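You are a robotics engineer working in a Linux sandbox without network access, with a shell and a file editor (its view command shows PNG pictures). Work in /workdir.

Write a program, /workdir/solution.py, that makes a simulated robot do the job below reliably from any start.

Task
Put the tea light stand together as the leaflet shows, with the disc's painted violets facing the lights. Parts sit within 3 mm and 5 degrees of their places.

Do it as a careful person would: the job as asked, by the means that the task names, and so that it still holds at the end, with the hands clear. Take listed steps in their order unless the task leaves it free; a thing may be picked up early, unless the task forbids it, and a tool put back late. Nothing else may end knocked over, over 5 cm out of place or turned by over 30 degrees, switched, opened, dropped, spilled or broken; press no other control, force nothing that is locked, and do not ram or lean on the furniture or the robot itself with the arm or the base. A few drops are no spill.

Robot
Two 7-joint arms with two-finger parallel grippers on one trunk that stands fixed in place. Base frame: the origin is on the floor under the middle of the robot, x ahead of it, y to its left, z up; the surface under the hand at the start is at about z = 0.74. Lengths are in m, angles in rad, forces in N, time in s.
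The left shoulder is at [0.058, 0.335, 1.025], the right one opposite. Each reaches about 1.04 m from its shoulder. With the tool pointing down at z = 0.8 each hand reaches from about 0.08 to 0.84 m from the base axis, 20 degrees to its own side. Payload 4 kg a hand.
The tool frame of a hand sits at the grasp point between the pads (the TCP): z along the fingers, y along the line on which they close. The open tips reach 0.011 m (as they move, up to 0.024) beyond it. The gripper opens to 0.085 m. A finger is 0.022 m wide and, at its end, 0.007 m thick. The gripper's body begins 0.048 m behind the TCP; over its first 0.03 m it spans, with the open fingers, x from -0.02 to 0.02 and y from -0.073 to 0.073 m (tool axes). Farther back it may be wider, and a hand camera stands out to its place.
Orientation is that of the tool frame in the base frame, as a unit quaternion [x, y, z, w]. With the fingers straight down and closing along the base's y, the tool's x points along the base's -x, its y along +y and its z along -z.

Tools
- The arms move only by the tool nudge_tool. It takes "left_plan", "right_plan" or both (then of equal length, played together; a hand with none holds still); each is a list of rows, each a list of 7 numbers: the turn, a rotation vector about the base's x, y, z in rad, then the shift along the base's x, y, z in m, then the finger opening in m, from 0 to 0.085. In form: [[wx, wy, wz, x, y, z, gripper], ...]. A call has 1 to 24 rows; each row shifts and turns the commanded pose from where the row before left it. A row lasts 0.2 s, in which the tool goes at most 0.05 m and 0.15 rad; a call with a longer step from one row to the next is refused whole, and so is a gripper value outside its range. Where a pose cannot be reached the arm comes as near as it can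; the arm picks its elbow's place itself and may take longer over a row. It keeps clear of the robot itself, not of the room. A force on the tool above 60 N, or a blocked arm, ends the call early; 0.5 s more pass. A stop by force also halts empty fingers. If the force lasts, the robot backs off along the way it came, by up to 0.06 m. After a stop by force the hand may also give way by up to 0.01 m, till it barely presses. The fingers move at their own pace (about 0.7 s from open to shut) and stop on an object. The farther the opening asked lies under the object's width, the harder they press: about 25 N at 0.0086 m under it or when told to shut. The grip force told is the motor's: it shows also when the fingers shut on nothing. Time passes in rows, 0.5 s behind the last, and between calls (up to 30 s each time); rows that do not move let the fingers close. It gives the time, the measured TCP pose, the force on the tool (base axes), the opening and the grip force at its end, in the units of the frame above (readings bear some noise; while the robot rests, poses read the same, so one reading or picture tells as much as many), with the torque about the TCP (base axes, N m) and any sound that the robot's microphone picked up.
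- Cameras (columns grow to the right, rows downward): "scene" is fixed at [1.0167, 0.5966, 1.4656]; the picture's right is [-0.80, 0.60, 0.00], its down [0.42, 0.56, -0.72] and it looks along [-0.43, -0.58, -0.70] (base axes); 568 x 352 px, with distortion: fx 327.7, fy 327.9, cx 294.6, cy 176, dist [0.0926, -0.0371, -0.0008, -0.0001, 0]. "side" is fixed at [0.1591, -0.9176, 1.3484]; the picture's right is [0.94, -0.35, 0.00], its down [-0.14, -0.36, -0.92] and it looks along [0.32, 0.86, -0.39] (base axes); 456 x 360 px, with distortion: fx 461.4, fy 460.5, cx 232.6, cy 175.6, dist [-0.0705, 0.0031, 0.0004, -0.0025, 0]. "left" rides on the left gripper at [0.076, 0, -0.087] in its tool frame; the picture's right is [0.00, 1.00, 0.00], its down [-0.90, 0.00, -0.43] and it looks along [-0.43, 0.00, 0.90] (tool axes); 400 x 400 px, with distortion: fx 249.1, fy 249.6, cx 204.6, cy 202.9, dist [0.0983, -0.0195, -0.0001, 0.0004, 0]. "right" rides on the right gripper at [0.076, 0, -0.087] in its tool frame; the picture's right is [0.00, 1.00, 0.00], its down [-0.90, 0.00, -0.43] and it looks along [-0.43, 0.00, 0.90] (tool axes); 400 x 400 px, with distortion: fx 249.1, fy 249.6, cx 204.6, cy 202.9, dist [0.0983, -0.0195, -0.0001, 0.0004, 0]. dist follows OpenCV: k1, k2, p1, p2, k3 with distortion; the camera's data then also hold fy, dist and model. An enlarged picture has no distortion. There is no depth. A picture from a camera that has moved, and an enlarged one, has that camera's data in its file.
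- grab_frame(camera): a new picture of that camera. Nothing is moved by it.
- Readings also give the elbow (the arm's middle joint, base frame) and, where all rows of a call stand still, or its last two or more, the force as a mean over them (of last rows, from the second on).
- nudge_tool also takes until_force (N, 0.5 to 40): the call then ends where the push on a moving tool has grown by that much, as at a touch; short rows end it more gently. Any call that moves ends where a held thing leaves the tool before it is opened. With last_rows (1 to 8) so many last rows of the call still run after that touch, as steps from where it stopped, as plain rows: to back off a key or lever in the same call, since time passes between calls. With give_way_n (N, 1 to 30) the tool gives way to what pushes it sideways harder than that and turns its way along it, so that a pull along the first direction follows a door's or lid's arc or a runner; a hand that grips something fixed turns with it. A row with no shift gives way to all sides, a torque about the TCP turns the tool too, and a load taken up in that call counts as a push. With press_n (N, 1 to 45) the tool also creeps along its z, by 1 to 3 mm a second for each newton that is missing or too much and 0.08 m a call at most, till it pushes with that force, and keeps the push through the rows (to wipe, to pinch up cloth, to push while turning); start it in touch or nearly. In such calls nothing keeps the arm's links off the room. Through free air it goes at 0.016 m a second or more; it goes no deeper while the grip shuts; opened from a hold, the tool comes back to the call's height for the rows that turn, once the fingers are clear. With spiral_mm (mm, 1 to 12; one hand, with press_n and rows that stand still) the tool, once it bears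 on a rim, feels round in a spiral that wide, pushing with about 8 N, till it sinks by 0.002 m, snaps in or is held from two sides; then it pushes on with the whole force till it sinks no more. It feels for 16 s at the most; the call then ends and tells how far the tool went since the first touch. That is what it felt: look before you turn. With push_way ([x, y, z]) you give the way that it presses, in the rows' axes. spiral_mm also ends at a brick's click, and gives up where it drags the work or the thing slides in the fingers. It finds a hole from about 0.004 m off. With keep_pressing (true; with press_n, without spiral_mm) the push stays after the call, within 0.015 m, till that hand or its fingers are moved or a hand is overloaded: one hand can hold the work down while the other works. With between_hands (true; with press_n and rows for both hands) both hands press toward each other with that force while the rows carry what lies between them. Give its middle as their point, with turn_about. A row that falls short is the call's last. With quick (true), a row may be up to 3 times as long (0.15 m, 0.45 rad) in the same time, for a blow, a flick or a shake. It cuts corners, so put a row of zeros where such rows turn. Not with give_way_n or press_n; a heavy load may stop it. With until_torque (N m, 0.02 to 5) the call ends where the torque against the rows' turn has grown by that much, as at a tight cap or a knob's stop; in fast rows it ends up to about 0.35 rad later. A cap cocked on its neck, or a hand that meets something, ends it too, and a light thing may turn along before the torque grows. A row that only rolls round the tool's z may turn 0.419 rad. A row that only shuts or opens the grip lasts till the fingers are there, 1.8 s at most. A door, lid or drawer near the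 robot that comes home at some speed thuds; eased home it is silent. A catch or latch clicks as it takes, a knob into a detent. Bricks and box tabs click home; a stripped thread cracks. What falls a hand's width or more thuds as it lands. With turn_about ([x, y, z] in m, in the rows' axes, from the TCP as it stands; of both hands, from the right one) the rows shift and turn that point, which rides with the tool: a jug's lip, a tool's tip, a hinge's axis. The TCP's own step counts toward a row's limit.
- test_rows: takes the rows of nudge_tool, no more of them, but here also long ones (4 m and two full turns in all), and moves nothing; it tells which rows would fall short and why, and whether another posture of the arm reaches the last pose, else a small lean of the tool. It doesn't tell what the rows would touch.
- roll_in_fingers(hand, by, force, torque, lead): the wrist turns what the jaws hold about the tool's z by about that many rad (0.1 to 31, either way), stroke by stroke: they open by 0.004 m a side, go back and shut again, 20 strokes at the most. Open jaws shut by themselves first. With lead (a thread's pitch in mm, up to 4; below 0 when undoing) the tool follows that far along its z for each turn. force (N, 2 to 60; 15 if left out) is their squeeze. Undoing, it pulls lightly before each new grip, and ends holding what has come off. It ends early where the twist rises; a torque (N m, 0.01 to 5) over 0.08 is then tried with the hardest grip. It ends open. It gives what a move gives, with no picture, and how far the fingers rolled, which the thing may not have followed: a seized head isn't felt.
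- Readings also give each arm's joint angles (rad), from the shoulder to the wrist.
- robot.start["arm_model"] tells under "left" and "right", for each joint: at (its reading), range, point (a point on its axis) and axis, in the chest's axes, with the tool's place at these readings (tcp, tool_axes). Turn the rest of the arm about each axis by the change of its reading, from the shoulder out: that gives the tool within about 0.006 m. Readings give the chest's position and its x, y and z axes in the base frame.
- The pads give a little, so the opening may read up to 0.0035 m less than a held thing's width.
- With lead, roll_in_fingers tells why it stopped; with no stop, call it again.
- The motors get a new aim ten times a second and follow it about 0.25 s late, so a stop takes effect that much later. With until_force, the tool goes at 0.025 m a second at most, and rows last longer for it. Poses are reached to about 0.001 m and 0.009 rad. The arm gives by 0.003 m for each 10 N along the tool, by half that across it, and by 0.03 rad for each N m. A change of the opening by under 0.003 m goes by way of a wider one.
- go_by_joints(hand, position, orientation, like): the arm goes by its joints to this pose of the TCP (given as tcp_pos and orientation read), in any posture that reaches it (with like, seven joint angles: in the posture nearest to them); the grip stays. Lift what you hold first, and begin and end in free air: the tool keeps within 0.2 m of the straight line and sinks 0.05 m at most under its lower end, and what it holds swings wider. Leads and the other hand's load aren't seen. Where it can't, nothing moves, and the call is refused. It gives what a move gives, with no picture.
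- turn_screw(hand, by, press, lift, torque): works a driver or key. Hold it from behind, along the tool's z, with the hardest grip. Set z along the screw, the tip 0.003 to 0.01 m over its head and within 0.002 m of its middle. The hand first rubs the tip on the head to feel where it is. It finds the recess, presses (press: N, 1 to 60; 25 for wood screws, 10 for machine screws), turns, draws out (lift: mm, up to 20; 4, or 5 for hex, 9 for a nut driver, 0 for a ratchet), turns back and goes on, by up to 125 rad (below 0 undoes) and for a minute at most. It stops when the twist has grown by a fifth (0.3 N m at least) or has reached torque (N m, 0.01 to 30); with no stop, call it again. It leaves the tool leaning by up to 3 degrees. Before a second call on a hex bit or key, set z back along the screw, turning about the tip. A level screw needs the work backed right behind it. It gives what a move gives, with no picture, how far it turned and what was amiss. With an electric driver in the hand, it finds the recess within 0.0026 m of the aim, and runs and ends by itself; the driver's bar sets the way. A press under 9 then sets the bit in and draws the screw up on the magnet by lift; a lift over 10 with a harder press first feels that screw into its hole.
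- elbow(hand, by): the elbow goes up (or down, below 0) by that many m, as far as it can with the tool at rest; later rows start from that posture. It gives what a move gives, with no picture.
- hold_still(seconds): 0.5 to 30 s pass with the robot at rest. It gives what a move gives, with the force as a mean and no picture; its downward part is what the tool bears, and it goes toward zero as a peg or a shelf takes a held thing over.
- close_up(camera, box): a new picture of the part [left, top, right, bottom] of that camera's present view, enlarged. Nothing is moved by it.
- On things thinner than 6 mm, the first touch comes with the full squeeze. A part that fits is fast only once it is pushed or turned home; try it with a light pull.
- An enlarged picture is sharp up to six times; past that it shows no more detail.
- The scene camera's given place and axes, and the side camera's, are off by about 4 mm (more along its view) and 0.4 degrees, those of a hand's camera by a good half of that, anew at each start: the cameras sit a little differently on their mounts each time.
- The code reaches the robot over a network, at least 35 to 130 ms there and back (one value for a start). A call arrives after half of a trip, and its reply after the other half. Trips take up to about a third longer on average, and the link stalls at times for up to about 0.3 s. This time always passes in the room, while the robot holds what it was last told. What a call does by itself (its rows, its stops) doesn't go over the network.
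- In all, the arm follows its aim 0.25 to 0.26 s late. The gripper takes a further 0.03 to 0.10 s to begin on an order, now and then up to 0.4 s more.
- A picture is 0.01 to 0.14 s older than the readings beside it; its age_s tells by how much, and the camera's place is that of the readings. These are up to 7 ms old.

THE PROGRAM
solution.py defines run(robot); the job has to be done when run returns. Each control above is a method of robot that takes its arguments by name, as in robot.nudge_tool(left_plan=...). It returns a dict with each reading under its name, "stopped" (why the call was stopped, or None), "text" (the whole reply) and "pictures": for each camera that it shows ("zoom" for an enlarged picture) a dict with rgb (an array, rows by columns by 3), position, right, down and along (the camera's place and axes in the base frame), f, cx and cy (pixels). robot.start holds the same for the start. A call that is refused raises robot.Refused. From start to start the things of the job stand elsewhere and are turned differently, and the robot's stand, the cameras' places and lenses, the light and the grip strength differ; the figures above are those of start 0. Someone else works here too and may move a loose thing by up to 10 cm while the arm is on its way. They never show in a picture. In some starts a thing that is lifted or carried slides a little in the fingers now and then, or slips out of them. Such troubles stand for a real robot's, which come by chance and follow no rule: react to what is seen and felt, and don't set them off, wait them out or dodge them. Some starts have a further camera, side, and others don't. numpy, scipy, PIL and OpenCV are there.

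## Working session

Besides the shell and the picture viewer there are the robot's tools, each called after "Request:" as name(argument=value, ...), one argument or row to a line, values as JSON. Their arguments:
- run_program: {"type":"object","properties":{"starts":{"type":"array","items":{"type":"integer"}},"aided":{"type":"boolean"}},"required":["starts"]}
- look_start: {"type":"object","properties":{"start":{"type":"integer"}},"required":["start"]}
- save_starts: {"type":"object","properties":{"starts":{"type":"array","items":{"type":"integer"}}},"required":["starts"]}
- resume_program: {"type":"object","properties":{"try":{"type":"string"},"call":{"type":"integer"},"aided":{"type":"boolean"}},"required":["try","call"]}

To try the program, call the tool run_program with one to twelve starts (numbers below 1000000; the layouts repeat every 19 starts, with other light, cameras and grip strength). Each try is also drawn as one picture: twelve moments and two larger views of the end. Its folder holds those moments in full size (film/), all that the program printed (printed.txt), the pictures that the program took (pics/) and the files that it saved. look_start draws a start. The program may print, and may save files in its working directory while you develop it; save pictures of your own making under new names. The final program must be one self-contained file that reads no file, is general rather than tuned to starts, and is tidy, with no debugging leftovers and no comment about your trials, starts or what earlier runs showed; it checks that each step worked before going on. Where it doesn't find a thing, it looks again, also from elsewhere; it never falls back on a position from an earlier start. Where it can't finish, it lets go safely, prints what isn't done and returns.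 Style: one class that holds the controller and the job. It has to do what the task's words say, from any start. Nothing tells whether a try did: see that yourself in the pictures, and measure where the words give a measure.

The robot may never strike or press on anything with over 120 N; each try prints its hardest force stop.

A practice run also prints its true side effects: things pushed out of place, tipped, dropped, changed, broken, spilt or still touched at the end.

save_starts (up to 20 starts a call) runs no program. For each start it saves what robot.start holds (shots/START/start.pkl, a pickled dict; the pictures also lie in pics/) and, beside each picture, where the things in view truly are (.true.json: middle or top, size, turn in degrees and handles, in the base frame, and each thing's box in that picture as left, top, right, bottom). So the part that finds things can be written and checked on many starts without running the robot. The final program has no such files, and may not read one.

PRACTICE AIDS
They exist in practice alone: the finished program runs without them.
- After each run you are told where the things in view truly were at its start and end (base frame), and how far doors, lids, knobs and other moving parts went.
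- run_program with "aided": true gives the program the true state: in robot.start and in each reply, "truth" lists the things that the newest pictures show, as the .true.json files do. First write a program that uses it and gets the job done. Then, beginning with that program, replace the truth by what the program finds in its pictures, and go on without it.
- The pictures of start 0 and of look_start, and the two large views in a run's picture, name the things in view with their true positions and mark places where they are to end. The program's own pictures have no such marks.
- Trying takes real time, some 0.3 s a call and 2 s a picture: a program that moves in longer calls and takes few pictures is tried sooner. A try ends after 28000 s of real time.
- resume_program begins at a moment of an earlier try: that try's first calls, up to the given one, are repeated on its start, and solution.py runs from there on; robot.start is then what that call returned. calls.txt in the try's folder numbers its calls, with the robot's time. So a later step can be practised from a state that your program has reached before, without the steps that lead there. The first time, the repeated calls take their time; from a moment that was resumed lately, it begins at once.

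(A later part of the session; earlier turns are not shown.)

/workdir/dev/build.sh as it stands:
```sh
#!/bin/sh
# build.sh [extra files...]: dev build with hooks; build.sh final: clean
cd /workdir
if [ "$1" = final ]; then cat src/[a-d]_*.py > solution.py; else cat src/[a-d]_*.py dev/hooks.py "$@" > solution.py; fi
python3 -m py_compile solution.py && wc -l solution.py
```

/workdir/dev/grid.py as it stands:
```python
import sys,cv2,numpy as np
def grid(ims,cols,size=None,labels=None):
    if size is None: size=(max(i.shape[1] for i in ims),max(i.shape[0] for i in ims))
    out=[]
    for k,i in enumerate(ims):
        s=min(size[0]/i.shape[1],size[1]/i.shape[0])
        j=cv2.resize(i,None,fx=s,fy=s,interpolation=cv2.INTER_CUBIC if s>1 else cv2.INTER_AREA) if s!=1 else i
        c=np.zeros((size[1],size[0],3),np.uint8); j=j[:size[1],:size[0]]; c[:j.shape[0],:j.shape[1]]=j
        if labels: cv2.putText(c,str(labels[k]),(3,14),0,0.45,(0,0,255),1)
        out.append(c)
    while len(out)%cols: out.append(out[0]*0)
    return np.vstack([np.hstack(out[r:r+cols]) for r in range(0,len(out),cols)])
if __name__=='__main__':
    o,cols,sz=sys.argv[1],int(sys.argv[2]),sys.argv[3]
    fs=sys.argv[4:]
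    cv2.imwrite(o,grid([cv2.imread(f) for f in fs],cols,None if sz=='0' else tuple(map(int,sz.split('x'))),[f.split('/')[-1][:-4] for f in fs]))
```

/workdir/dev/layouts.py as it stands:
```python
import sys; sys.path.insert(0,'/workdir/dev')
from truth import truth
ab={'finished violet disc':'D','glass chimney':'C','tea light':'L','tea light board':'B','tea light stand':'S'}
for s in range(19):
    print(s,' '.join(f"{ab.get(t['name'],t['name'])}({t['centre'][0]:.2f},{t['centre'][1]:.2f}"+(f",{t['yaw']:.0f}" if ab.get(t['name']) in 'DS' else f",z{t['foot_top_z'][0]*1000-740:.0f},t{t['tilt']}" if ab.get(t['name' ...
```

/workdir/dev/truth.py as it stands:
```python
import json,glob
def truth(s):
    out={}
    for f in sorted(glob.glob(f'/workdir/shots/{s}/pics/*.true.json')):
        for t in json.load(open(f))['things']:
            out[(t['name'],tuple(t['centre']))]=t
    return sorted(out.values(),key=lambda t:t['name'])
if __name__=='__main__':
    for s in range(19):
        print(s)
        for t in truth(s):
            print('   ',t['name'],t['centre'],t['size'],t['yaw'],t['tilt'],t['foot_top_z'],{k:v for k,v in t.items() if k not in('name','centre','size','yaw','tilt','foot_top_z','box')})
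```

```bash
cd /workdir && sed -n 1,420p src/d_job.py
```

```text
# ---------------------------------------------------------------- the controller and the job

PARKING = {hand: tool_pose([0.42, 0.56 * side, 1.07], np.pi) for hand, side in SIDE.items()}
SURVEY_STATIONS = [(0.47, 0.35, 3.8, -0.1), (0.44, 0.24, 3.1, -0.1), (0.51, 0.2, 2.5, -0.1),  # x, y, yaw, tilt
                   (0.54, 0.34, 1.3, 0.35), (0.48, 0.04, 1.4, 0.4), (0.44, -0.12, 2.2, 0.55)]
SURVEY_BOXES = [(0, 10, 232, 242), (168, 10, 400, 242)]
FINGER_BOXES = [(20, 230, 150, 360), (255, 230, 385, 360)]
DISC_END_BOXES = [(145, 80, 265, 200), (145, 280, 265, 400)]
PAUSE = [[0] * 6]
MOST_SETBACKS = 14


class Assembler:
    """Does the job with one hand at a time, the other parked. A step that fails raises RuntimeError."""

    def __init__(self, robot):
        self.robot, self.readings = robot, robot.start
        self.arms = {hand: SimpleNamespace(opening=OPEN, offset=0 * Z, skew=np.eye(3), cast=np.ones(3),
                                           mount=np.eye(4), mount_support=0, aim_slack=0.004) for hand in SIDE}
        self.hand = "right"
        self.table = TABLE
        self.stand = self.stand_seen_by = self.holder = self.leaflet = self.room = None
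        self.seats = [SimpleNamespace(kind=kind, pose=frame(place + (kind.height - kind.sunk) * Z), state="open", hand=None)
                      for kind, places in ((DISC, [SLOT]), (LIGHT, RECESSES), (CHIMNEY, RECESSES)) for place in places]
        self.loose = []
        self.load = None
        self.surveys, self.survey_due = 0, True

    # ------------------------------------------------------------ moving

    @property
    def arm(self):
        return self.arms[self.hand]

    def reading(self, name):
        return self.readings[f"{self.hand}_{name}"]

    def reported_tool(self):
        return frame(self.reading("tcp_pos"), Rotation.from_quat(self.reading("orientation")).as_rotvec())

    def tool(self):
        """The tool's pose in the frame in which its camera's places are given."""
        pose = shifted(self.reported_tool(), self.arm.offset)
        pose[:3, :3] = self.arm.skew @ pose[:3, :3]
        return pose

    def play(self, rows, **guard):
        """Plays rows, and tells whether the guard ended them."""
        for first in range(0, len(rows), 24):
            plan = [[*map(float, row), self.arm.opening] for row in rows[first:first + 24]]
            self.readings = self.robot.nudge_tool(**{f"{self.hand}_plan": plan}, **guard)
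            if self.load and (self.reading("width") < self.load.kind.width / 2
                              or "left the tool" in (self.readings["stopped"] or "")):
                name, self.load = self.load.kind.name, None
                raise RuntimeError(f"the {name} slipped out of the fingers")
            if self.readings["stopped"] and not guard:
                raise RuntimeError(self.readings["stopped"])
            if self.readings["stopped"]:
                return True
        return False

    def grip(self, opening):
        self.arm.opening = opening
        self.play(2 * PAUSE)

    def step_to(self, goal, step):
        self.play(rows_along(straight_path(self.hand, self.tool(), goal), step) + PAUSE)

    def miss(self, goal):
        """How far the finger tips may be from where a tool pose puts them."""
        return apart(self.tool(), goal) + 0.1 * norm(rotation_vector(self.tool() @ inverse(goal)))

    def move(self, goal, step=0.025):
        for _ in range(3):
            if self.miss(goal) > 0.004:
                self.step_to(goal, step)

    def travel(self, goal, opening=OPEN):
        """Goes up, across and down to a pose, clear of everything. An empty hand takes the opening on the way."""
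        start, step = self.tool(), 0.03 if self.load else 0.045
        balls = self.balls() if self.load else np.vstack([self.balls(), hand_balls(opening)])
        path = clear_path(self.hand, start, goal, balls, self.blocks(), self.table + (0 if self.load else 0.13))
        if path[0, 2] > start[2, 3] + 0.002:
            self.step_to(shifted(start, (path[0, 2] - start[2, 3]) * Z), 0.025)
        if not self.load:
            self.arm.opening = opening
        self.play(rows_along(path, step) + PAUSE)
        if path[-1, 2] > goal[2, 3] + 0.002:
            self.move(poses_on(path[-1:])[0])
        self.move(goal)
        if self.miss(goal) > 0.02:
            raise RuntimeError("the arm fell short")

    def creep(self, stages, step, force):
        """Goes through poses until it touches something, and tells whether it did.

        The arm lands a little off at random, so its offset is averaged over the stages.
        """
        believed = self.tool()
        for count, stage in enumerate(stages, 2):
            if self.play(rows_along(straight_path(self.hand, believed, stage), step), until_force=force):
                return True
            believed = blend(stage, self.tool(), 1 / count)
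        return False

    def use(self, hand):
        if hand != self.hand:
            self.travel(PARKING[self.hand])
            self.hand = hand

    def take_posture(self):
        """Raises the hand and parks it with the elbow up."""
        self.move(shifted(self.tool(), max(1.07 - self.tool()[2, 3], 0) * Z))
        place = PARKING[self.hand]
        try:
            self.readings = self.robot.go_by_joints(hand=self.hand, position=place[:3, 3].tolist(), like=ELBOW_UP,
                                                    orientation=Rotation.from_matrix(place[:3, :3]).as_quat().tolist())
        except self.robot.Refused:
            self.travel(place)

    def balls(self):
        if self.load:
            return np.vstack([hand_balls(self.load.kind.width), part_balls(self.load.kind, self.load.in_hand)])
        return hand_balls(self.arm.opening)

    def blocks(self, without=None):
        """The obstacles, the table first."""
        blocks = [block(np.eye(4), (2, 2), self.table)]
        for pose, half in ((self.stand, STAND_HALF), (self.holder, HOLDER_HALF + 0.003)):
            if pose is not None:
                blocks.append(block(pose, half, self.table + 2 * half[2]))
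        if self.leaflet:
            blocks += [block(self.leaflet.pose @ frame((height / LEAFLET.slope + 0.02) * X),
                             (0.035, self.leaflet.half_width), self.table + height)
                       for height in np.linspace(0, LEAFLET.height, 11)[1:]]
        for part in self.loose:
            blocks += blocks_of(part.kind, part.pose) if part is not without else []
        for seat in self.seats:
            blocks += blocks_of(seat.kind, self.stand @ seat.pose) if seat.state != "open" and seat is not without else []
        return np.array(blocks)

    # ------------------------------------------------------------ looking

    def picture(self, box):
        picture = self.robot.close_up(camera=self.hand, box=[int(round(edge)) for edge in box])["pictures"]["zoom"]
        seen, reported = camera_pose(picture) @ inverse(CAMERA), self.reported_tool()
        self.arm.offset, self.arm.skew = (seen - reported)[:3, 3], seen[:3, :3] @ reported[:3, :3].T
        return picture

    def zoom(self, box):
        return make_view(self.picture(box), self.arm.mount, self.arm.cast)

    def look(self, point, radius):
        """An enlarged view of what is within a radius of a point."""
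        local = apply(inverse(self.tool() @ CAMERA @ self.arm.mount), point)
        slope = local[:2] / local[2]
        middle = LENS.middle + LENS.f * slope * (1 + LENS.k1 * norm(slope) ** 2 + LENS.k2 * norm(slope) ** 4)
        half = np.clip(LENS.f * radius / local[2], 34, LENS.size / 2)
        middle = np.clip(middle, half, LENS.size - half)
        return self.zoom([*(middle - half), *(middle + half)])

    def visit(self, target, distance, sides=(1, 1)):
        """Takes the camera to two sides of a target, and yields at each."""
        twist = arm_shape(self.hand, self.tool())[1]
        tools = viewpoints(self.hand, target, distance, self.blocks(), sides)
        for tool in sorted(tools, key=lambda tool: abs(arm_shape(self.hand, tool)[1] - twist)):
            self.travel(tool)
            yield

    def sight_test(self):
        """A function that tells which points the hand, its load or a thing hides from the camera where it is now."""
        balls, blocks = self.balls(), self.blocks()[2:]
        middles, camera = place_balls(self.tool(), balls), (self.tool() @ CAMERA)[:3, 3]

        def hidden(points):
            probes = points + np.linspace(0.01, 0.65, 30)[:, None, None] * (camera - points)
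            beside, above = beside_and_above(probes, blocks)
            return (((beside < 0.002) & (above < 0.001)).any(axis=(0, 2))
                    | (norm(probes[:, :, None] - middles) < balls[:, 3] + 0.003).any(axis=(0, 2)))

        return hidden

    def look_at_stand(self):
        view = self.look(self.stand[:3, 3], 0.12)
        view.hidden = self.sight_test()
        return view

    def measure_stand(self, views):
        stand, aim, support = fit_stand_and_aim(views, self.stand, self.arm.aim_slack)
        if support < 0.45:
            raise RuntimeError("the stand isn't where it was")
        self.arm.mount, self.arm.aim_slack = self.arm.mount @ aim, FIXED
        self.stand, self.stand_seen_by, self.table = stand, self.hand, stand[2, 3] - 2 * STAND_HALF[2]

    def examine(self, kind, guess, with_stand=False):
        """The pose of a part from two close views, or None if it isn't there."""
        views, stand_views = [], []
        for _ in self.visit(guess, kind.view_distance, (0, 1) if kind is DISC else (1, 1)):
            views.append(self.look(guess[:3, 3], kind.radius + 0.027))
            stand_views += [self.look_at_stand()] if with_stand else []
        if with_stand:
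            self.measure_stand(stand_views)
        return measure_disc(views, guess) if kind is DISC else measure_round(views, kind, guess)

    def sweep(self):
        """Views of this hand's half of the table, from other places each time."""
        side, pictures = SIDE[self.hand], []
        detour = 0.03 * min(self.surveys, 1) * (rotation(2.4 * self.surveys * Z) @ X + X)
        for x, y, yaw, tilt in SURVEY_STATIONS:
            self.travel(tool_pose(detour + [x, y * side, 1.07], yaw * side, -tilt * Y))
            pictures += [self.picture(box) for box in SURVEY_BOXES]
            if self.arm.mount_support < 0.75 and abs(y) < 0.21:
                mount, support = fit_mount([make_view(self.picture(box)) for box in FINGER_BOXES])
                if support > self.arm.mount_support:
                    self.arm.mount, self.arm.mount_support, self.arm.aim_slack = mount, support, 0.004
        self.arm.cast = colour_cast(pictures, self.table)
        return [make_view(picture, self.arm.mount, self.arm.cast) for picture in pictures]

    def survey(self):
        """Finds everything on the table afresh."""
        views = []
        for hand in sorted(SIDE, key=lambda hand: hand != self.hand):
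            self.use(hand)
            views += self.sweep()
        self.surveys += 1
        self.leaflet = find_leaflet(views, self.table) or self.leaflet
        free = in_front_of(self.leaflet)
        stand = find_stand(views, self.table, free, self.stand)
        if stand is None:
            raise RuntimeError("the stand isn't in sight")
        self.stand, self.stand_seen_by, self.loose = stand, None, []
        if self.open_seats(DISC):
            disc = find_disc(views, self.table, free)
            if disc is not None:
                self.loose.append(SimpleNamespace(kind=DISC, pose=disc))
                self.holder = self.holder if apart(disc, stand) < 0.09 else disc
        for kind in (LIGHT, CHIMNEY):
            self.loose += [SimpleNamespace(kind=kind, pose=pose) for pose in self.loose_rounds(views, kind, free)]
        self.room = bare_table(views, self.table)
        self.survey_due = len(self.loose) < len(self.open_seats()) and self.surveys % 2 == 1

    def loose_rounds(self, views, kind, free):
        """As many lights or chimneys as are still wanted, on the table or else astray on the stand."""
        seated = [self.stand @ seat.pose for seat in self.seats if seat.kind is kind and seat.state != "open"]
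        found, wanted = [], len(self.open_seats(kind))
        for ground in (self.table, self.stand[2, 3] - 0.01):
            if sum(support > 0.55 for _, support in found) < wanted:
                for pose, support in find_rounds(views, kind, ground, free):
                    if all(apart(pose, other) > 0.03 for other in seated + [known for known, _ in found]):
                        found.append((pose, support))
        return [pose for pose, _ in sorted(found, key=lambda entry: -entry[1])[:wanted]]

    # ------------------------------------------------------------ deciding

    def open_seats(self, kind=None):
        return [seat for seat in self.seats if seat.state == "open" and (kind is None or seat.kind is kind)]

    def best_hand(self, kind, pose, goal, blocks):
        return min((best_grasp(hand, kind, pose, goal, blocks)[0] + 0.3 * (hand != self.hand), hand) for hand in SIDE)

    def next_pair(self):
        """The next part in the leaflet's order and its seat, paired off so that the least regripping is needed."""
        kind = self.open_seats()[0].kind
        parts, seats = [part for part in self.loose if part.kind is kind], self.open_seats(kind)
        if not parts:
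            raise RuntimeError(f"no {kind.name} is in sight")
        cost = np.minimum([[self.best_hand(kind, part.pose, self.stand @ seat.pose, self.blocks(part))[0]
                            for seat in seats] for part in parts], 30)
        pairs = min((list(enumerate(order)) for order in permutations(range(len(seats)), len(parts))),
                    key=lambda pairs: sum(cost[pair] for pair in pairs))
        part, seat = min(pairs, key=lambda pair: cost[pair])
        return parts[part], seats[seat]

    def stopovers(self, part, seat):
        """Poses on the bare table from which a hand can take a part to its seat, the best first."""
        blocks, goal = self.blocks(part), self.stand @ seat.pose
        room = np.minimum(self.room, 0.07)
        score = (room > 0.04) * (CELLS[..., 0] > self.stand[0, 3] - 0.17) * (1 + 8 * room - norm(CELLS - goal[:2, 3]))
        for cell in peaks(score, 40, 0.04, 0.5):
            spot = frame([*CELLS[cell], self.table + part.kind.height])
            if (beside_and_above(spot[:3, 3], blocks[1:])[0].min() > 0.045
                    and self.best_hand(part.kind, spot, goal, blocks)[0] < np.inf):
                yield spot

    def route(self, part, seat):
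        """The hand that is to move a part, and where it sets it down; None stands for the seat itself."""
        blocks = self.blocks(part)
        cost, hand = self.best_hand(part.kind, part.pose, self.stand @ seat.pose, blocks)
        if cost < np.inf:
            return hand, None
        for spot in self.stopovers(part, seat) if part.kind is not DISC else ():
            cost, hand = self.best_hand(part.kind, part.pose, spot, blocks)
            if cost < np.inf:
                return hand, spot
        raise RuntimeError(f"no hand can get at the {part.kind.name}")

    # ------------------------------------------------------------ picking up

    def fetch(self):
        part, seat = self.next_pair()
        hand, stopover = self.route(part, seat)
        self.use(hand)
        if stopover is None and self.stand_seen_by != hand:
            self.measure_stand([self.look_at_stand() for _ in self.visit(self.stand, 0.16)])
        pose = self.examine(part.kind, part.pose)
        if pose is None:
            raise RuntimeError(f"the {part.kind.name} isn't where it was")
        part.pose = pose
        goal = self.stand @ seat.pose if stopover is None else stopover
        cost, grasp = best_grasp(hand, part.kind, pose, goal, self.blocks(part))
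        if cost == np.inf:
            return  # the closer look calls for another route
        self.take_hold(part.kind, pose, grasp)
        if self.lift(pose[:3, 2] if part.kind is DISC else Z):
            self.load.seat, self.load.stopover = seat, stopover
            self.loose = [other for other in self.loose if other is not part]

    def lift(self, up):
        """Lifts the load a little. If it slides far in the fingers, puts it back and lets go instead."""
        grasp, kind, depth = self.tool(), self.load.kind, self.load.in_hand[2, 3]
        self.step_to(shifted(grasp, 0.03 * up), 0.01)
        self.measure_load()
        if self.load.in_hand[2, 3] - depth < (0.006 if kind is LIGHT else 0.012):
            return True
        self.creep([grasp], 0.002, 4)
        self.load = None
        self.grip(kind.opening)
        return False

    def take_hold(self, kind, pose, grasp):
        in_hand = inverse(grasp) @ pose
        back = tip_reach(kind.opening) - part_balls(kind, in_hand)[:, 2].min() + 0.025
        self.travel(grasp @ frame(-back * Z), kind.opening)
        self.confirm(kind, pose)
        if self.creep([grasp @ frame(-share * back * Z) for share in (0.7, 0)], 0.005, 4) and self.miss(grasp) > 0.004:
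            raise RuntimeError(f"the fingers met something on the way to the {kind.name}")
        self.confirm(kind, pose)
        self.grip(0.0)
        if not max(kind.width - 0.004, kind.width / 2) < self.reading("width") < kind.width + 0.002:
            self.grip(kind.opening if self.reading("width") > 0.001 else 0.004)
            raise RuntimeError(f"the fingers missed the {kind.name}")
        self.load = SimpleNamespace(kind=kind, in_hand=in_hand, origin=pose, seat=None, stopover=None)

    def confirm(self, kind, pose):
        """Makes sure that a light or chimney is still where the hand is going."""
        if kind is not DISC:
            seen, support = fit_round([self.look(pose[:3, 3], kind.radius + 0.015)], kind, pose,
                                      (0.003, 0.003, 0.002, 0.03, 0.03))
            if support[0] < 0.35 or apart(seen, pose) > 0.005:
                raise RuntimeError(f"the {kind.name} has been moved")

    def measure_load(self):
        """Looks how the load sits in the fingers now."""
        load = self.load
        if load.kind is DISC:
            load.in_hand[:3, 3] = held_disc_middle([self.zoom(box) for box in DISC_END_BOXES], self.tool())
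            return
        view = self.look((self.tool() @ load.in_hand)[:3, 3] - 0.01 * Z, load.kind.radius + 0.02)
        seen, support = fit_held_round(view, load.kind, self.tool(), self.tool() @ load.in_hand)
        if support > 0.4:
            load.in_hand = inverse(self.tool()) @ seen

    # ------------------------------------------------------------ setting down

    def deliver(self):
        if self.load.stopover is None:
            self.insert(self.load.seat)
        else:
            self.set_down(self.load.stopover)

    def hover(self, goal):
        """Brings the load over a goal, and gives that goal turned about its axis as suits the hand."""
        kind = self.load.kind
        goals = rolls_of(kind, goal)[:1 if kind is DISC else None]
        tools = shifted(goals, 2 * RELEASE_HEIGHT * Z) @ inverse(self.load.in_hand)
        turning = np.abs(arm_shape(self.hand, tools)[1] - arm_shape(self.hand, self.tool())[1])
        cost = awkwardness(self.hand, tools, kind.width + RELEASE_GAP, self.blocks()) + 0.05 * turning
        if cost.min() == np.inf:
            raise RuntimeError(f"the {kind.name} can't be set down as it is held")
        self.travel(shifted(tools[cost.argmin()], (kind.sunk + HEADROOM) * Z))
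        self.measure_load()
        return goals[cost.argmin()]

    def lower(self, goal):
        """Lowers the load until it bears on something, and tells how far above the goal that is."""
        load = self.load
        tool = goal @ inverse(load.in_hand)
        if not self.creep([shifted(tool, (load.kind.sunk + gap) * Z) for gap in (0.02, 0.01, 0.004)], 0.005, 4):
            self.creep([shifted(tool, -0.006 * Z)], 0.0013, 4)
        self.measure_load()
        for _ in range(2):
            if load.kind is DISC and load.in_hand[2, 3] > DEEPEST_SEEN:
                self.grip_deeper()
        return (self.tool() @ load.in_hand - goal)[2, 3]

    def grip_deeper(self):
        """Slides the loosened fingers down the standing disc."""
        self.grip(0.005)
        self.step_to(shifted(self.tool(), -0.02 * Z), 0.01)
        self.grip(0.0)
        self.measure_load()

    def insert(self, seat):
        kind = self.load.kind
        goal = self.hover(self.stand @ seat.pose)
        stand, support = fit_stand([self.look_at_stand()], self.stand, rise=FIXED)
        if support[0] < 0.3:
            raise RuntimeError("the stand isn't where it was")
        goal = blend(goal, stand @ inverse(self.stand) @ goal, 0.5 if apart(stand, self.stand) < 0.0015 else 1)
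        for offset in (0 * Y, Y, -Y, X, -X):
            if self.lower(shifted(goal, 0.0012 * stand[:3, :3] @ offset)) < (0.008 if kind is DISC else 0.0035):
                break
            self.step_to(shifted(self.tool(), 0.02 * Z), 0.01)
            self.measure_load()
        else:
            raise RuntimeError(f"the {kind.name} doesn't go in")
        self.let_go(goal)
        seat.state, seat.hand = "unchecked", self.hand
```

```bash
cd /workdir && sed -n 421,900p src/d_job.py
```

```text
        if not self.open_seats():
            self.seats[0].state = "unchecked"

    def set_down(self, spot):
        kind = self.load.kind
        goal = self.hover(spot)
        if self.lower(goal) > 0.012:
            raise RuntimeError(f"something is in the way of the {kind.name}")
        self.let_go(goal)
        self.loose.append(SimpleNamespace(kind=kind, pose=goal))

    def let_go(self, goal):
        """Takes the push off the load, opens the fingers and draws them out upward."""
        kind, tool = self.load.kind, shifted(self.tool(), 0.0005 * Z)
        if kind is DISC:
            self.hold_plumb(goal, tool[2, 3])
        else:
            self.step_to(tool, 0.001)
        self.load = None
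        self.grip(kind.opening if kind is DISC else kind.width + RELEASE_GAP)
        self.step_to(shifted(self.tool(), (kind.height + 0.01) * Z), 0.015)

    def hold_plumb(self, goal, height):
        """The slot has play: the disc stays upright only if it is let go plumb and free of the slot's walls."""
        tool = goal @ inverse(self.load.in_hand)
        tool[2, 3] = height
        for attempt in range(12):
            self.step_to(blend(self.tool(), tool, 0.7 if attempt else 1), 0.002)
            error = inverse(goal) @ self.tool() @ self.load.in_hand
            lean, foot = error[1, 2], error[1, 3] - DISC.radius * error[1, 2]
            if max(abs(lean) / 0.002, abs(foot) / 0.0004) < 1 + 0.15 * attempt:
                break

    # ------------------------------------------------------------ checking

    def check(self, seat):
        """Looks whether a part sits in its place. A disc that leans in the slot is set upright again."""
        self.use(seat.hand)
        kind = seat.kind
        pose = self.examine(kind, self.stand @ seat.pose, with_stand=True)
        goal = self.stand @ seat.pose
        axis = 1 if kind is DISC else 2
        off = np.inf if pose is None or pose[:3, axis] @ goal[:3, axis] < np.cos(0.12) else apart(pose, goal)
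        if off < 0.0029:
            seat.state = "done"
        elif kind is DISC and off < 0.008:
            self.take_hold(DISC, goal, best_grasp(self.hand, DISC, goal, goal, self.blocks(seat))[1])
            self.measure_load()
            self.let_go(goal)
        else:
            seat.state = "open"
            self.loose.append(SimpleNamespace(kind=kind, pose=goal if pose is None else pose))
            raise RuntimeError(f"the {kind.name} doesn't sit in its place")

    # ------------------------------------------------------------ the whole job

    def put_aside(self):
        """Sets the load down where it can be taken up again."""
        load = self.load
        self.set_down(load.origin if load.kind is DISC else next(self.stopovers(load, load.seat), load.origin))

    def advance(self):
        unchecked = [seat for seat in self.seats if seat.state == "unchecked"]
        if self.survey_due:
            if self.load:
                self.put_aside()
            self.survey()
        elif self.load:
            self.deliver()
        elif unchecked:
            self.check(unchecked[-1])
        else:
            self.fetch()

    def undone(self):
        return [seat.kind.name for seat in self.seats if seat.state != "done"]

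    def run(self):
        for self.hand in ("left", "right"):
            self.take_posture()
        setbacks = 0
        for _ in range(80):
            if not self.undone() or setbacks > MOST_SETBACKS:
                break
            try:
                self.advance()
            except (RuntimeError, self.robot.Refused) as setback:
                print(f"Looking again: {setback}.")
                setbacks, self.survey_due = setbacks + 1, True
        self.travel(PARKING[self.hand])
        print(f"Not in place: {', '.join(self.undone())}." if self.undone() else "The stand is assembled.")


def run(robot):
    Assembler(robot).run()
```

```bash
cd /workdir && ls . dev runs* 2>/dev/null | head -120; python3 dev/layouts.py
```

```text
.:
__pycache__
dev
pics
runs
shots
solution.py
src
start0

dev:
a.png
b.png
base.py
build.sh
cal100.pkl
cal1000.pkl
cal101.pkl
cal102.pkl
cal103.pkl
cal104.pkl
cal105.pkl
cal106.pkl
cal107.pkl
cal108.pkl
cal109.pkl
cal110.pkl
cal111.pkl
cal112.pkl
cal113.pkl
cal2.pkl
cal45.pkl
cal77777.pkl
cal95.pkl
cal96.pkl
cal97.pkl
cal98.pkl
cal99.pkl
collect.py
ed.py
exp1.py
exp2.py
exp3.py
exp4.py
exp_core.py
grid.py
hooks.py
layouts.py
lib.py
m0.png
m1.png
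mont.py
mounts.pkl
show.py
slips.py
t1.py
t10.py
t11.py
t12.py
t13.py
t14.py
t15.py
t16.py
t17.py
t18.py
t19.py
t2.py
t20.py
t21.py
t22.py
t23.py
t24.py
t25.py
t3.py
t4.py
t5.py
t6.py
t7.py
t8.py
t9.py
truth.py

runs:
002_start7
003_start7
004_start7
006_start1000
006_start2
006_start45
006_start77777
007_start100
007_start101
007_start102
007_start103
007_start104
007_start105
007_start106
007_start95
007_start96
007_start97
007_start98
007_start99
008_start107
008_start108
008_start109
008_start110
008_start111
008_start112
008_start113
010_start5
010_start9
011_start5
011_start9
012_start1
012_start11
012_start14
012_start15
012_start16
012_start17
0 D(0.72,0.40,-94) C(0.75,-0.06,z9,t0) C(0.57,-0.03,z0,t0) L(0.48,-0.06,z0,t0) L(0.65,-0.15,z-1,t17) B(0.71,-0.05) S(0.66,0.17,-140) set()
1 D(0.60,0.30,-108) C(0.41,-0.09,z0,t0) C(0.59,-0.31,z0,t0) L(0.57,-0.20,z9,t0) L(0.67,0.14,z0,t0) B(0.61,-0.15) S(0.47,0.07,174) set()
2 D(0.57,0.41,-87) C(0.62,-0.15,z-2,t16) C(0.40,-0.02,z0,t0) L(0.47,0.03,z-3,t30) L(0.58,-0.23,z0,t0) B(0.56,-0.05) S(0.51,0.20,-50) {'tea light leaflet'}
3 D(0.56,0.31,-91) C(0.42,-0.02,z0,t0) C(0.48,-0.30,z0,t0) L(0.56,-0.04,z-3,t20) L(0.68,-0.31,z0,t0) B(0.56,-0.15) S(0.55,0.12,-100) {'tea light leaflet'}
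4 D(0.62,0.36,-92) C(0.64,-0.09,z9,t0) C(0.43,-0.05,z0,t0) L(0.68,-0.17,z9,t0) L(0.51,-0.20,z-5,t30) B(0.58,-0.11) S(0.59,0.19,9) {'tea light leaflet'}
5 D(0.60,0.35,-89) C(0.49,-0.04,z0,t0) C(0.60,-0.23,z0,t0) L(0.51,-0.23,z0,t0) L(0.68,-0.14,z9,t0) B(0.62,-0.09) S(0.45,0.16,-35) {'tea light leaflet'}
6 D(0.64,0.26,-59) C(0.49,-0.14,z0,t0) C(0.68,-0.37,z0,t0) L(0.70,-0.15,z9,t0) L(0.77,-0.36,z0,t0) B(0.66,-0.20) S(0.56,0.06,148) set()
7 D(0.56,0.32,-90) C(0.65,-0.23,z-2,t17) C(0.46,-0.18,z-1,t15) L(0.46,-0.07,z-2,t16) L(0.57,-0.30,z0,t0) B(0.56,-0.15) S(0.54,0.12,-66) {'tea light leaflet'}
8 D(0.53,0.29,-81) C(0.51,-0.30,z0,t0) C(0.41,-0.23,z0,t0) L(0.37,-0.12,z0,t0) L(0.59,-0.31,z0,t0) B(0.56,-0.15) S(0.48,0.12,160) {'brush box', 'tea light leaflet'}
9 D(0.55,0.25,-72) C(0.47,-0.32,z0,t0) C(0.40,-0.18,z0,t0) L(0.48,-0.25,z9,t0) L(0.36,-0.07,z0,t0) B(0.56,-0.20) S(0.57,0.04,-75) set()
10 D(0.67,0.40,-92) C(0.71,0.00,z9,t0) C(0.74,-0.15,z-2,t16) L(0.62,0.02,z-2,t21) L(0.62,-0.06,z-3,t21) B(0.71,-0.04) S(0.61,0.17,-178) set()
11 D(0.53,0.29,-76) C(0.40,0.12,z0,t0) C(0.58,-0.18,z9,t0) L(0.63,-0.10,z9,t0) L(0.43,-0.02,z0,t0) B(0.56,-0.15) S(0.56,0.07,-95) {'tea light leaflet'}
12 D(0.64,0.30,-81) C(0.62,-0.27,z-1,t11) C(0.79,-0.18,z0,t0) L(0.70,-0.28,z0,t0) L(0.48,-0.12,z0,t0) B(0.66,-0.15) S(0.60,0.08,-139) set()
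13 D(0.58,0.41,-82) C(0.44,0.08,z0,t0) C(0.48,-0.06,z0,t0) L(0.86,-0.14,z0,t0) L(0.61,0.00,z9,t0) B(0.61,-0.05) S(0.53,0.24,-160) {'tea light leaflet'}
14 D(0.58,0.36,-87) C(0.59,-0.04,z9,t0) C(0.39,-0.08,z0,t0) L(0.46,0.16,z0,t0) L(0.62,-0.15,z9,t0) B(0.61,-0.10) S(0.60,0.16,-87) {'tea light leaflet'}
15 D(0.66,0.36,-90) C(0.68,-0.13,z9,t0) C(0.52,0.02,z0,t0) L(0.68,-0.27,z0,t0) L(0.49,-0.10,z0,t0) B(0.66,-0.10) S(0.63,0.18,79) set()
16 D(0.68,0.29,-63) C(0.55,-0.10,z0,t0) C(0.50,-0.18,z0,t0) L(0.57,0.17,z0,t0) L(0.68,-0.31,z0,t0) B(0.70,-0.15) S(0.63,0.05,16) set()
17 D(0.56,0.24,-107) C(0.39,-0.23,z0,t0) C(0.69,-0.23,z0,t0) L(0.50,-0.33,z0,t0) L(0.38,-0.14,z0,t0) B(0.56,-0.20) S(0.52,0.04,-33) {'brush box', 'tea light leaflet'}
18 D(0.57,0.35,-90) C(0.40,0.15,z0,t0) C(0.39,0.00,z0,t0) L(0.56,-0.00,z-5,t29) L(0.69,-0.26,z0,t0) B(0.56,-0.10) S(0.55,0.15,-84) {'tea light leaflet'}
```

```bash
cd /workdir && cat dev/lib.py dev/show.py dev/ed.py; dev/build.sh
```

```text
import sys,glob,pickle,os
sys.path.insert(0,'/workdir/dev')
from grid import grid
for f in sorted(glob.glob('/workdir/src/[a-d]_*.py')): exec(compile(open(f).read(),f,'exec'))
np.set_printoptions(precision=2,suppress=True,linewidth=170)
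STARTS=[*range(95,114),77777,45,1000,2]
def load(s,run='00[678]'): return pickle.load(open(sorted(glob.glob(f'/workdir/runs/{run}_start{s}/log.pkl'))[-1],'rb'))
def things(L):
    T={}
    for p in L:
        for t in p['truth'] or []: T[(t['name'],round(t['centre'][0]*40),round(t['centre'][1]*40))]=t
    return list(T.values())
def stand_truth(L):
    t=[t for t in things(L) if t['name']=='tea light stand'][0]
    return frame([*t['centre'][:2],.77],np.radians(t['yaw'])*Z)
def draw(p,v,pose,features,col=(0,0,255),im=None,k=2):
    if im is None: im=cv2.resize(p['rgb'][:,:,::-1],None,fx=k,fy=k,interpolation=cv2.INTER_CUBIC)
    for f in features:
        for u in project(v,apply(pose,f.points))[0]: cv2.circle(im,tuple(np.clip(np.round(((u+.5)*k-.5)*16),-1e6,1e6).astype(int).tolist()),20,col,-1,cv2.LINE_AA,4)
    return im
def prep(s):
    L=load(s); mount,cast=pickle.load(open(f'/workdir/dev/cal{s}.pkl','rb'))
    for p in L: p['v']=make_view(p,mount[p['cam']],cast[p['cam']])
    return L,[p['v'] for p in L if p['tag']=='survey']
def tiltdeg(T): return round(float(np.degrees(np.arccos(min(1,T[2,2])))),1)
def logs(pat):
    for f in sorted(glob.glob(f'/workdir/runs/{pat}/log.pkl')):
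        L=pickle.load(open(f,'rb'))
        for p in L:
            if 'jpg' in p: p['rgb']=cv2.imdecode(p['jpg'],1)
        yield f.split('/')[-2],L
def V(p): return make_view(p,p['mount'],p['cast'])
def tr(p,name,near=None):
    ts=[t for t in p['truth'] if t['name']==name]
    if near is not None: ts.sort(key=lambda t:norm(np.subtract(t['centre'],near)))
    return ts[0] if ts else None
def disc_truth(p):
    t=tr(p,'finished violet disc'); return frame(t['centre'],np.radians(t['yaw'])*Z)@frame(turn=np.radians(t['tilt']-90)*X)
def stand_of(p):
    t=tr(p,'tea light stand'); return frame([*t['centre'][:2],.77],np.radians(t['yaw'])*Z)
def out(ims,cols,sz,labels=None): cv2.imwrite('/workdir/dev/a.png',grid(ims,cols,(sz,sz),labels))
import sys
exec(open('/workdir/dev/lib.py').read())
n,L=next(logs(sys.argv[1]))
sel=eval(sys.argv[2]) if len(sys.argv)>2 and sys.argv[2] else range(len(L)); sz=int(sys.argv[3]) if len(sys.argv)>3 else 200
sel=[i for i in sel if i<len(L)]
cv2.imwrite('/workdir/dev/a.png',grid([L[i]['rgb'][:,:,::-1] for i in sel],min(len(sel),1600//sz),(sz,sz),[f"{i} {L[i]['tag']}" for i in sel]))
def sub(p,*pairs):
    p='/workdir/'+p; s=open(p).read()
    for a,b in zip(pairs[::2],pairs[1::2]):
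        assert s.count(a)==1,(p,a,s.count(a)); s=s.replace(a,b)
    open(p,'w').write(s)
def between(p,a,b,new):
    p='/workdir/'+p; s=open(p).read(); i=s.index(a); j=s.index(b,i+1); open(p,'w').write(s[:i]+new+s[j:])
1449 solution.py
```

Request:
run_program(
  starts=[190,194,196,200,202,203,205,197],
  aided=true,
)

```text
start 190: the program ran to its end; ended at 407 s after 293 calls; force stops 0; side effects: none; picture: runs/015_start190/film.png
truly, at the start (base frame, m): tea light stand middle [0.66, 0.167, 0.755], turned -140.0 degrees; finished violet disc middle [0.721, 0.396, 0.81], turned -94.0 degrees; tea light middle [0.48, -0.057, 0.751], turned 51.0 degrees; glass chimney middle [0.749, -0.057, 0.781], turned -106.0 degrees; tea light middle [0.65, -0.155, 0.756], turned 93.0 degrees; glass chimney middle [0.574, -0.031, 0.772], turned -33.0 degrees; violet disc holder middle [0.724, 0.396, 0.756], turned -94.0 degrees; tea light board middle [0.713, -0.05, 0.744], turned -90.0 degrees
truly, at the end (base frame, m): tea light stand middle [0.66, 0.167, 0.755], turned -140.0 degrees; finished violet disc middle [0.685, 0.136, 0.811], turned -140.0 degrees; tea light middle [0.69, 0.218, 0.769], turned 36.0 degrees; glass chimney middle [0.604, 0.146, 0.79], turned -96.0 degrees; tea light middle [0.605, 0.146, 0.769], turned 109.0 degrees; glass chimney middle [0.69, 0.219, 0.79], turned 7.0 degrees
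Looking again: the tea light slipped out of the fingers.
The stand is assembled.

start 194: the program ran to its end; ended at 478 s after 365 calls; force stops 0; side effects: none; picture: runs/015_start194/film.png
truly, at the start (base frame, m): tea light stand middle [0.592, 0.188, 0.755], turned 9.0 degrees; finished violet disc middle [0.621, 0.36, 0.81], turned -92.0 degrees; tea light middle [0.675, -0.17, 0.76], turned 151.0 degrees; glass chimney middle [0.641, -0.085, 0.781], turned -118.0 degrees; tea light middle [0.506, -0.195, 0.758], turned 140.0 degrees; glass chimney middle [0.432, -0.049, 0.772], turned 92.0 degrees; tea light board middle [0.584, -0.108, 0.744], turned -81.0 degrees; violet disc holder middle [0.623, 0.359, 0.756], turned -92.0 degrees; brush box middle [0.57, -0.623, 0.75], turned 1.0 degrees
truly, at the end (base frame, m): tea light stand middle [0.592, 0.189, 0.755], turned 9.0 degrees; finished violet disc middle [0.587, 0.23, 0.811], turned 9.0 degrees; tea light middle [0.54, 0.161, 0.769], turned 170.0 degrees; glass chimney middle [0.54, 0.162, 0.79], turned -27.0 degrees; tea light middle [0.65, 0.178, 0.769], turned -138.0 degrees; glass chimney middle [0.651, 0.179, 0.79], turned 122.0 degrees; brush box middle [0.57, -0.623, 0.75], turned 1.0 degrees; red tub middle [0.546, -0.696, 0.758], turned -87.0 degrees; violet disc holder middle [0.623, 0.359, 0.756], turned -92.0 degrees
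Looking again: the chimney doesn't go in.
The stand is assembled.

start 196: the program ran to its end; ended at 434 s after 308 calls; force stops 0; side effects: none; picture: runs/015_start196/film.png
truly, at the start (base frame, m): tea light stand middle [0.561, 0.056, 0.755], turned 148.0 degrees; finished violet disc middle [0.644, 0.26, 0.81], turned -59.0 degrees; tea light middle [0.699, -0.148, 0.76], turned 150.0 degrees; glass chimney middle [0.487, -0.139, 0.772], turned 49.0 degrees; tea light middle [0.77, -0.359, 0.751], turned 176.0 degrees; glass chimney middle [0.675, -0.368, 0.772], turned -75.0 degrees; violet disc holder middle [0.646, 0.261, 0.756], turned -59.0 degrees; tea light board middle [0.663, -0.2, 0.744], turned -90.0 degrees; tea light leaflet middle [0.901, 0.04, 0.873], turned -95.0 degrees
truly, at the end (base frame, m): tea light stand middle [0.56, 0.056, 0.755], turned 148.0 degrees; finished violet disc middle [0.541, 0.025, 0.811], turned 148.0 degrees; tea light middle [0.619, 0.043, 0.769], turned -178.0 degrees; glass chimney middle [0.523, 0.102, 0.79], turned 74.0 degrees; tea light middle [0.523, 0.103, 0.769], turned 142.0 degrees; glass chimney middle [0.618, 0.044, 0.79], turned -35.0 degrees; brush box middle [0.62, -0.723, 0.75], turned 1.0 degrees; red tub middle [0.596, -0.796, 0.758], turned -87.0 degrees
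Looking again: the tea light has been moved.
The stand is assembled.

start 200: the program ran to its end; ended at 434 s after 327 calls; force stops 0; side effects: none; picture: runs/015_start200/film.png
truly, at the start (base frame, m): tea light stand middle [0.606, 0.171, 0.755], turned -178.0 degrees; finished violet disc middle [0.672, 0.401, 0.81], turned -92.0 degrees; tea light middle [0.617, 0.025, 0.757], turned -97.0 degrees; glass chimney middle [0.711, 0.001, 0.781], turned 20.0 degrees; tea light middle [0.62, -0.058, 0.757], turned 145.0 degrees; glass chimney middle [0.745, -0.148, 0.779], turned -158.0 degrees; violet disc holder middle [0.674, 0.401, 0.756], turned -92.0 degrees; tea light board middle [0.715, -0.044, 0.744], turned -88.0 degrees
truly, at the end (base frame, m): tea light stand middle [0.606, 0.171, 0.755], turned -178.0 degrees; finished violet disc middle [0.609, 0.128, 0.811], turned -178.0 degrees; tea light middle [0.661, 0.193, 0.769], turned -169.0 degrees; glass chimney middle [0.662, 0.193, 0.79], turned -5.0 degrees; tea light middle [0.549, 0.188, 0.769], turned -139.0 degrees; glass chimney middle [0.55, 0.188, 0.79], turned -117.0 degrees; red tub middle [0.646, -0.646, 0.758], turned -87.0 degrees; brush box middle [0.67, -0.573, 0.75], turned 1.0 degrees; violet disc holder middle [0.673, 0.401, 0.756], turned -92.0 degrees
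Looking again: the tea light doesn't go in.
The stand is assembled.

start 202: the program ran to its end; ended at 550 s after 392 calls; force stops 0; side effects: none; picture: runs/015_start202/film.png
truly, at the start (base frame, m): tea light stand middle [0.597, 0.084, 0.755], turned -139.0 degrees; finished violet disc middle [0.636, 0.3, 0.81], turned -81.0 degrees; tea light middle [0.699, -0.281, 0.751], turned -72.0 degrees; glass chimney middle [0.618, -0.266, 0.777], turned -11.0 degrees; tea light middle [0.484, -0.122, 0.751], turned 169.0 degrees; glass chimney middle [0.789, -0.179, 0.772], turned 129.0 degrees; violet disc holder middle [0.638, 0.301, 0.756], turned -81.0 degrees
truly, at the end (base frame, m): tea light stand middle [0.597, 0.084, 0.755], turned -139.0 degrees; finished violet disc middle [0.622, 0.053, 0.811], turned -139.0 degrees; tea light middle [0.542, 0.063, 0.769], turned -96.0 degrees; glass chimney middle [0.541, 0.062, 0.79], turned 42.0 degrees; tea light middle [0.626, 0.136, 0.769], turned -171.0 degrees; glass chimney middle [0.789, -0.179, 0.772], turned 129.0 degrees; brush box middle [0.62, -0.673, 0.75], turned 1.0 degrees; red tub middle [0.596, -0.746, 0.758], turned -87.0 degrees
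Looking again: the tea light has been moved.
Looking again: no hand can get at the chimney.
Looking again: no hand can get at the chimney.
Looking again: no hand can get at the chimney.
Looking again: no hand can get at the chimney.
Looking again: no hand can get at the chimney.
Not in place: chimney.

start 203: the program ran to its end; ended at 428 s after 325 calls; force stops 0; side effects: none; picture: runs/015_start203/film.png
truly, at the start (base frame, m): tea light stand middle [0.528, 0.238, 0.755], turned -160.0 degrees; finished violet disc middle [0.58, 0.413, 0.81], turned -82.0 degrees; tea light middle [0.864, -0.135, 0.751], turned 161.0 degrees; glass chimney middle [0.442, 0.076, 0.772], turned 73.0 degrees; tea light middle [0.613, 0.003, 0.76], turned -179.0 degrees; glass chimney middle [0.48, -0.06, 0.772], turned 15.0 degrees; tea light board middle [0.613, -0.05, 0.744], turned -90.0 degrees; violet disc holder middle [0.583, 0.414, 0.756], turned -82.0 degrees
truly, at the end (base frame, m): tea light stand middle [0.52, 0.235, 0.755], turned -161.0 degrees; finished violet disc middle [0.531, 0.196, 0.811], turned -160.0 degrees; tea light middle [0.864, -0.135, 0.751], turned 161.0 degrees; glass chimney middle [0.442, 0.076, 0.772], turned 73.0 degrees; tea light middle [0.566, 0.273, 0.769], turned -164.0 degrees; glass chimney middle [0.48, -0.06, 0.772], turned 15.0 degrees; red tub middle [0.546, -0.647, 0.758], turned -87.0 degrees; brush box middle [0.57, -0.573, 0.75], turned 1.0 degrees; violet disc holder middle [0.582, 0.413, 0.756], turned -82.0 degrees
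Looking again: no hand can get at the tea light.
Looking again: no hand can get at the tea light.
Looking again: no hand can get at the tea light.
Looking again: no hand can get at the tea light.
Looking again: no hand can get at the tea light.
Looking again: no hand can get at the tea light.
Not in place: tea light, chimney, chimney.

start 205: the program ran to its end; ended at 358 s after 239 calls; force stops 0; side effects: none; picture: runs/015_start205/film.png
truly, at the start (base frame, m): tea light stand middle [0.627, 0.177, 0.755], turned 79.0 degrees; finished violet disc middle [0.655, 0.365, 0.81], turned -90.0 degrees; tea light middle [0.684, -0.265, 0.751], turned -134.0 degrees; glass chimney middle [0.681, -0.126, 0.781], turned 150.0 degrees; tea light middle [0.489, -0.099, 0.751], turned -75.0 degrees; glass chimney middle [0.523, 0.016, 0.772], turned 64.0 degrees; tea light board middle [0.663, -0.1, 0.744], turned -90.0 degrees
truly, at the end (base frame, m): tea light stand middle [0.626, 0.176, 0.755], turned 79.0 degrees; finished violet disc middle [0.587, 0.182, 0.811], turned 80.0 degrees; tea light middle [0.635, 0.117, 0.769], turned -86.0 degrees; glass chimney middle [0.636, 0.119, 0.79], turned 179.0 degrees; tea light middle [0.656, 0.228, 0.769], turned -23.0 degrees; glass chimney middle [0.655, 0.228, 0.79], turned 82.0 degrees; brush box middle [0.62, -0.623, 0.75], turned 1.0 degrees; red tub middle [0.596, -0.696, 0.758], turned -87.0 degrees; violet disc holder middle [0.657, 0.365, 0.756], turned -90.0 degrees
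The stand is assembled.

start 197: the program ran to its end; ended at 384 s after 286 calls; force stops 0; side effects: none; picture: runs/015_start197/film.png
truly, at the start (base frame, m): tea light stand middle [0.535, 0.119, 0.755], turned -66.0 degrees; finished violet disc middle [0.555, 0.315, 0.81], turned -90.0 degrees; tea light middle [0.461, -0.066, 0.755], turned -150.0 degrees; glass chimney middle [0.649, -0.227, 0.779], turned 165.0 degrees; tea light middle [0.566, -0.302, 0.751], turned 121.0 degrees; glass chimney middle [0.46, -0.183, 0.778], turned -168.0 degrees; tea light board middle [0.563, -0.15, 0.744], turned -90.0 degrees; violet disc holder middle [0.558, 0.315, 0.756], turned -90.0 degrees; tea light leaflet middle [0.791, 0.152, 0.873], turned -98.0 degrees
truly, at the end (base frame, m): tea light stand middle [0.535, 0.119, 0.755], turned -66.0 degrees; finished violet disc middle [0.57, 0.137, 0.811], turned -66.0 degrees; tea light middle [0.494, 0.162, 0.769], turned -137.0 degrees; glass chimney middle [0.493, 0.162, 0.79], turned -142.0 degrees; tea light middle [0.538, 0.06, 0.769], turned 162.0 degrees; glass chimney middle [0.539, 0.059, 0.79], turned -129.0 degrees; brush box middle [0.52, -0.673, 0.75], turned 1.0 degrees; red tub middle [0.496, -0.746, 0.758], turned -87.0 degrees; violet disc holder middle [0.559, 0.315, 0.756], turned -90.0 degrees
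Looking again: the tea light has been moved.
The stand is assembled.
```

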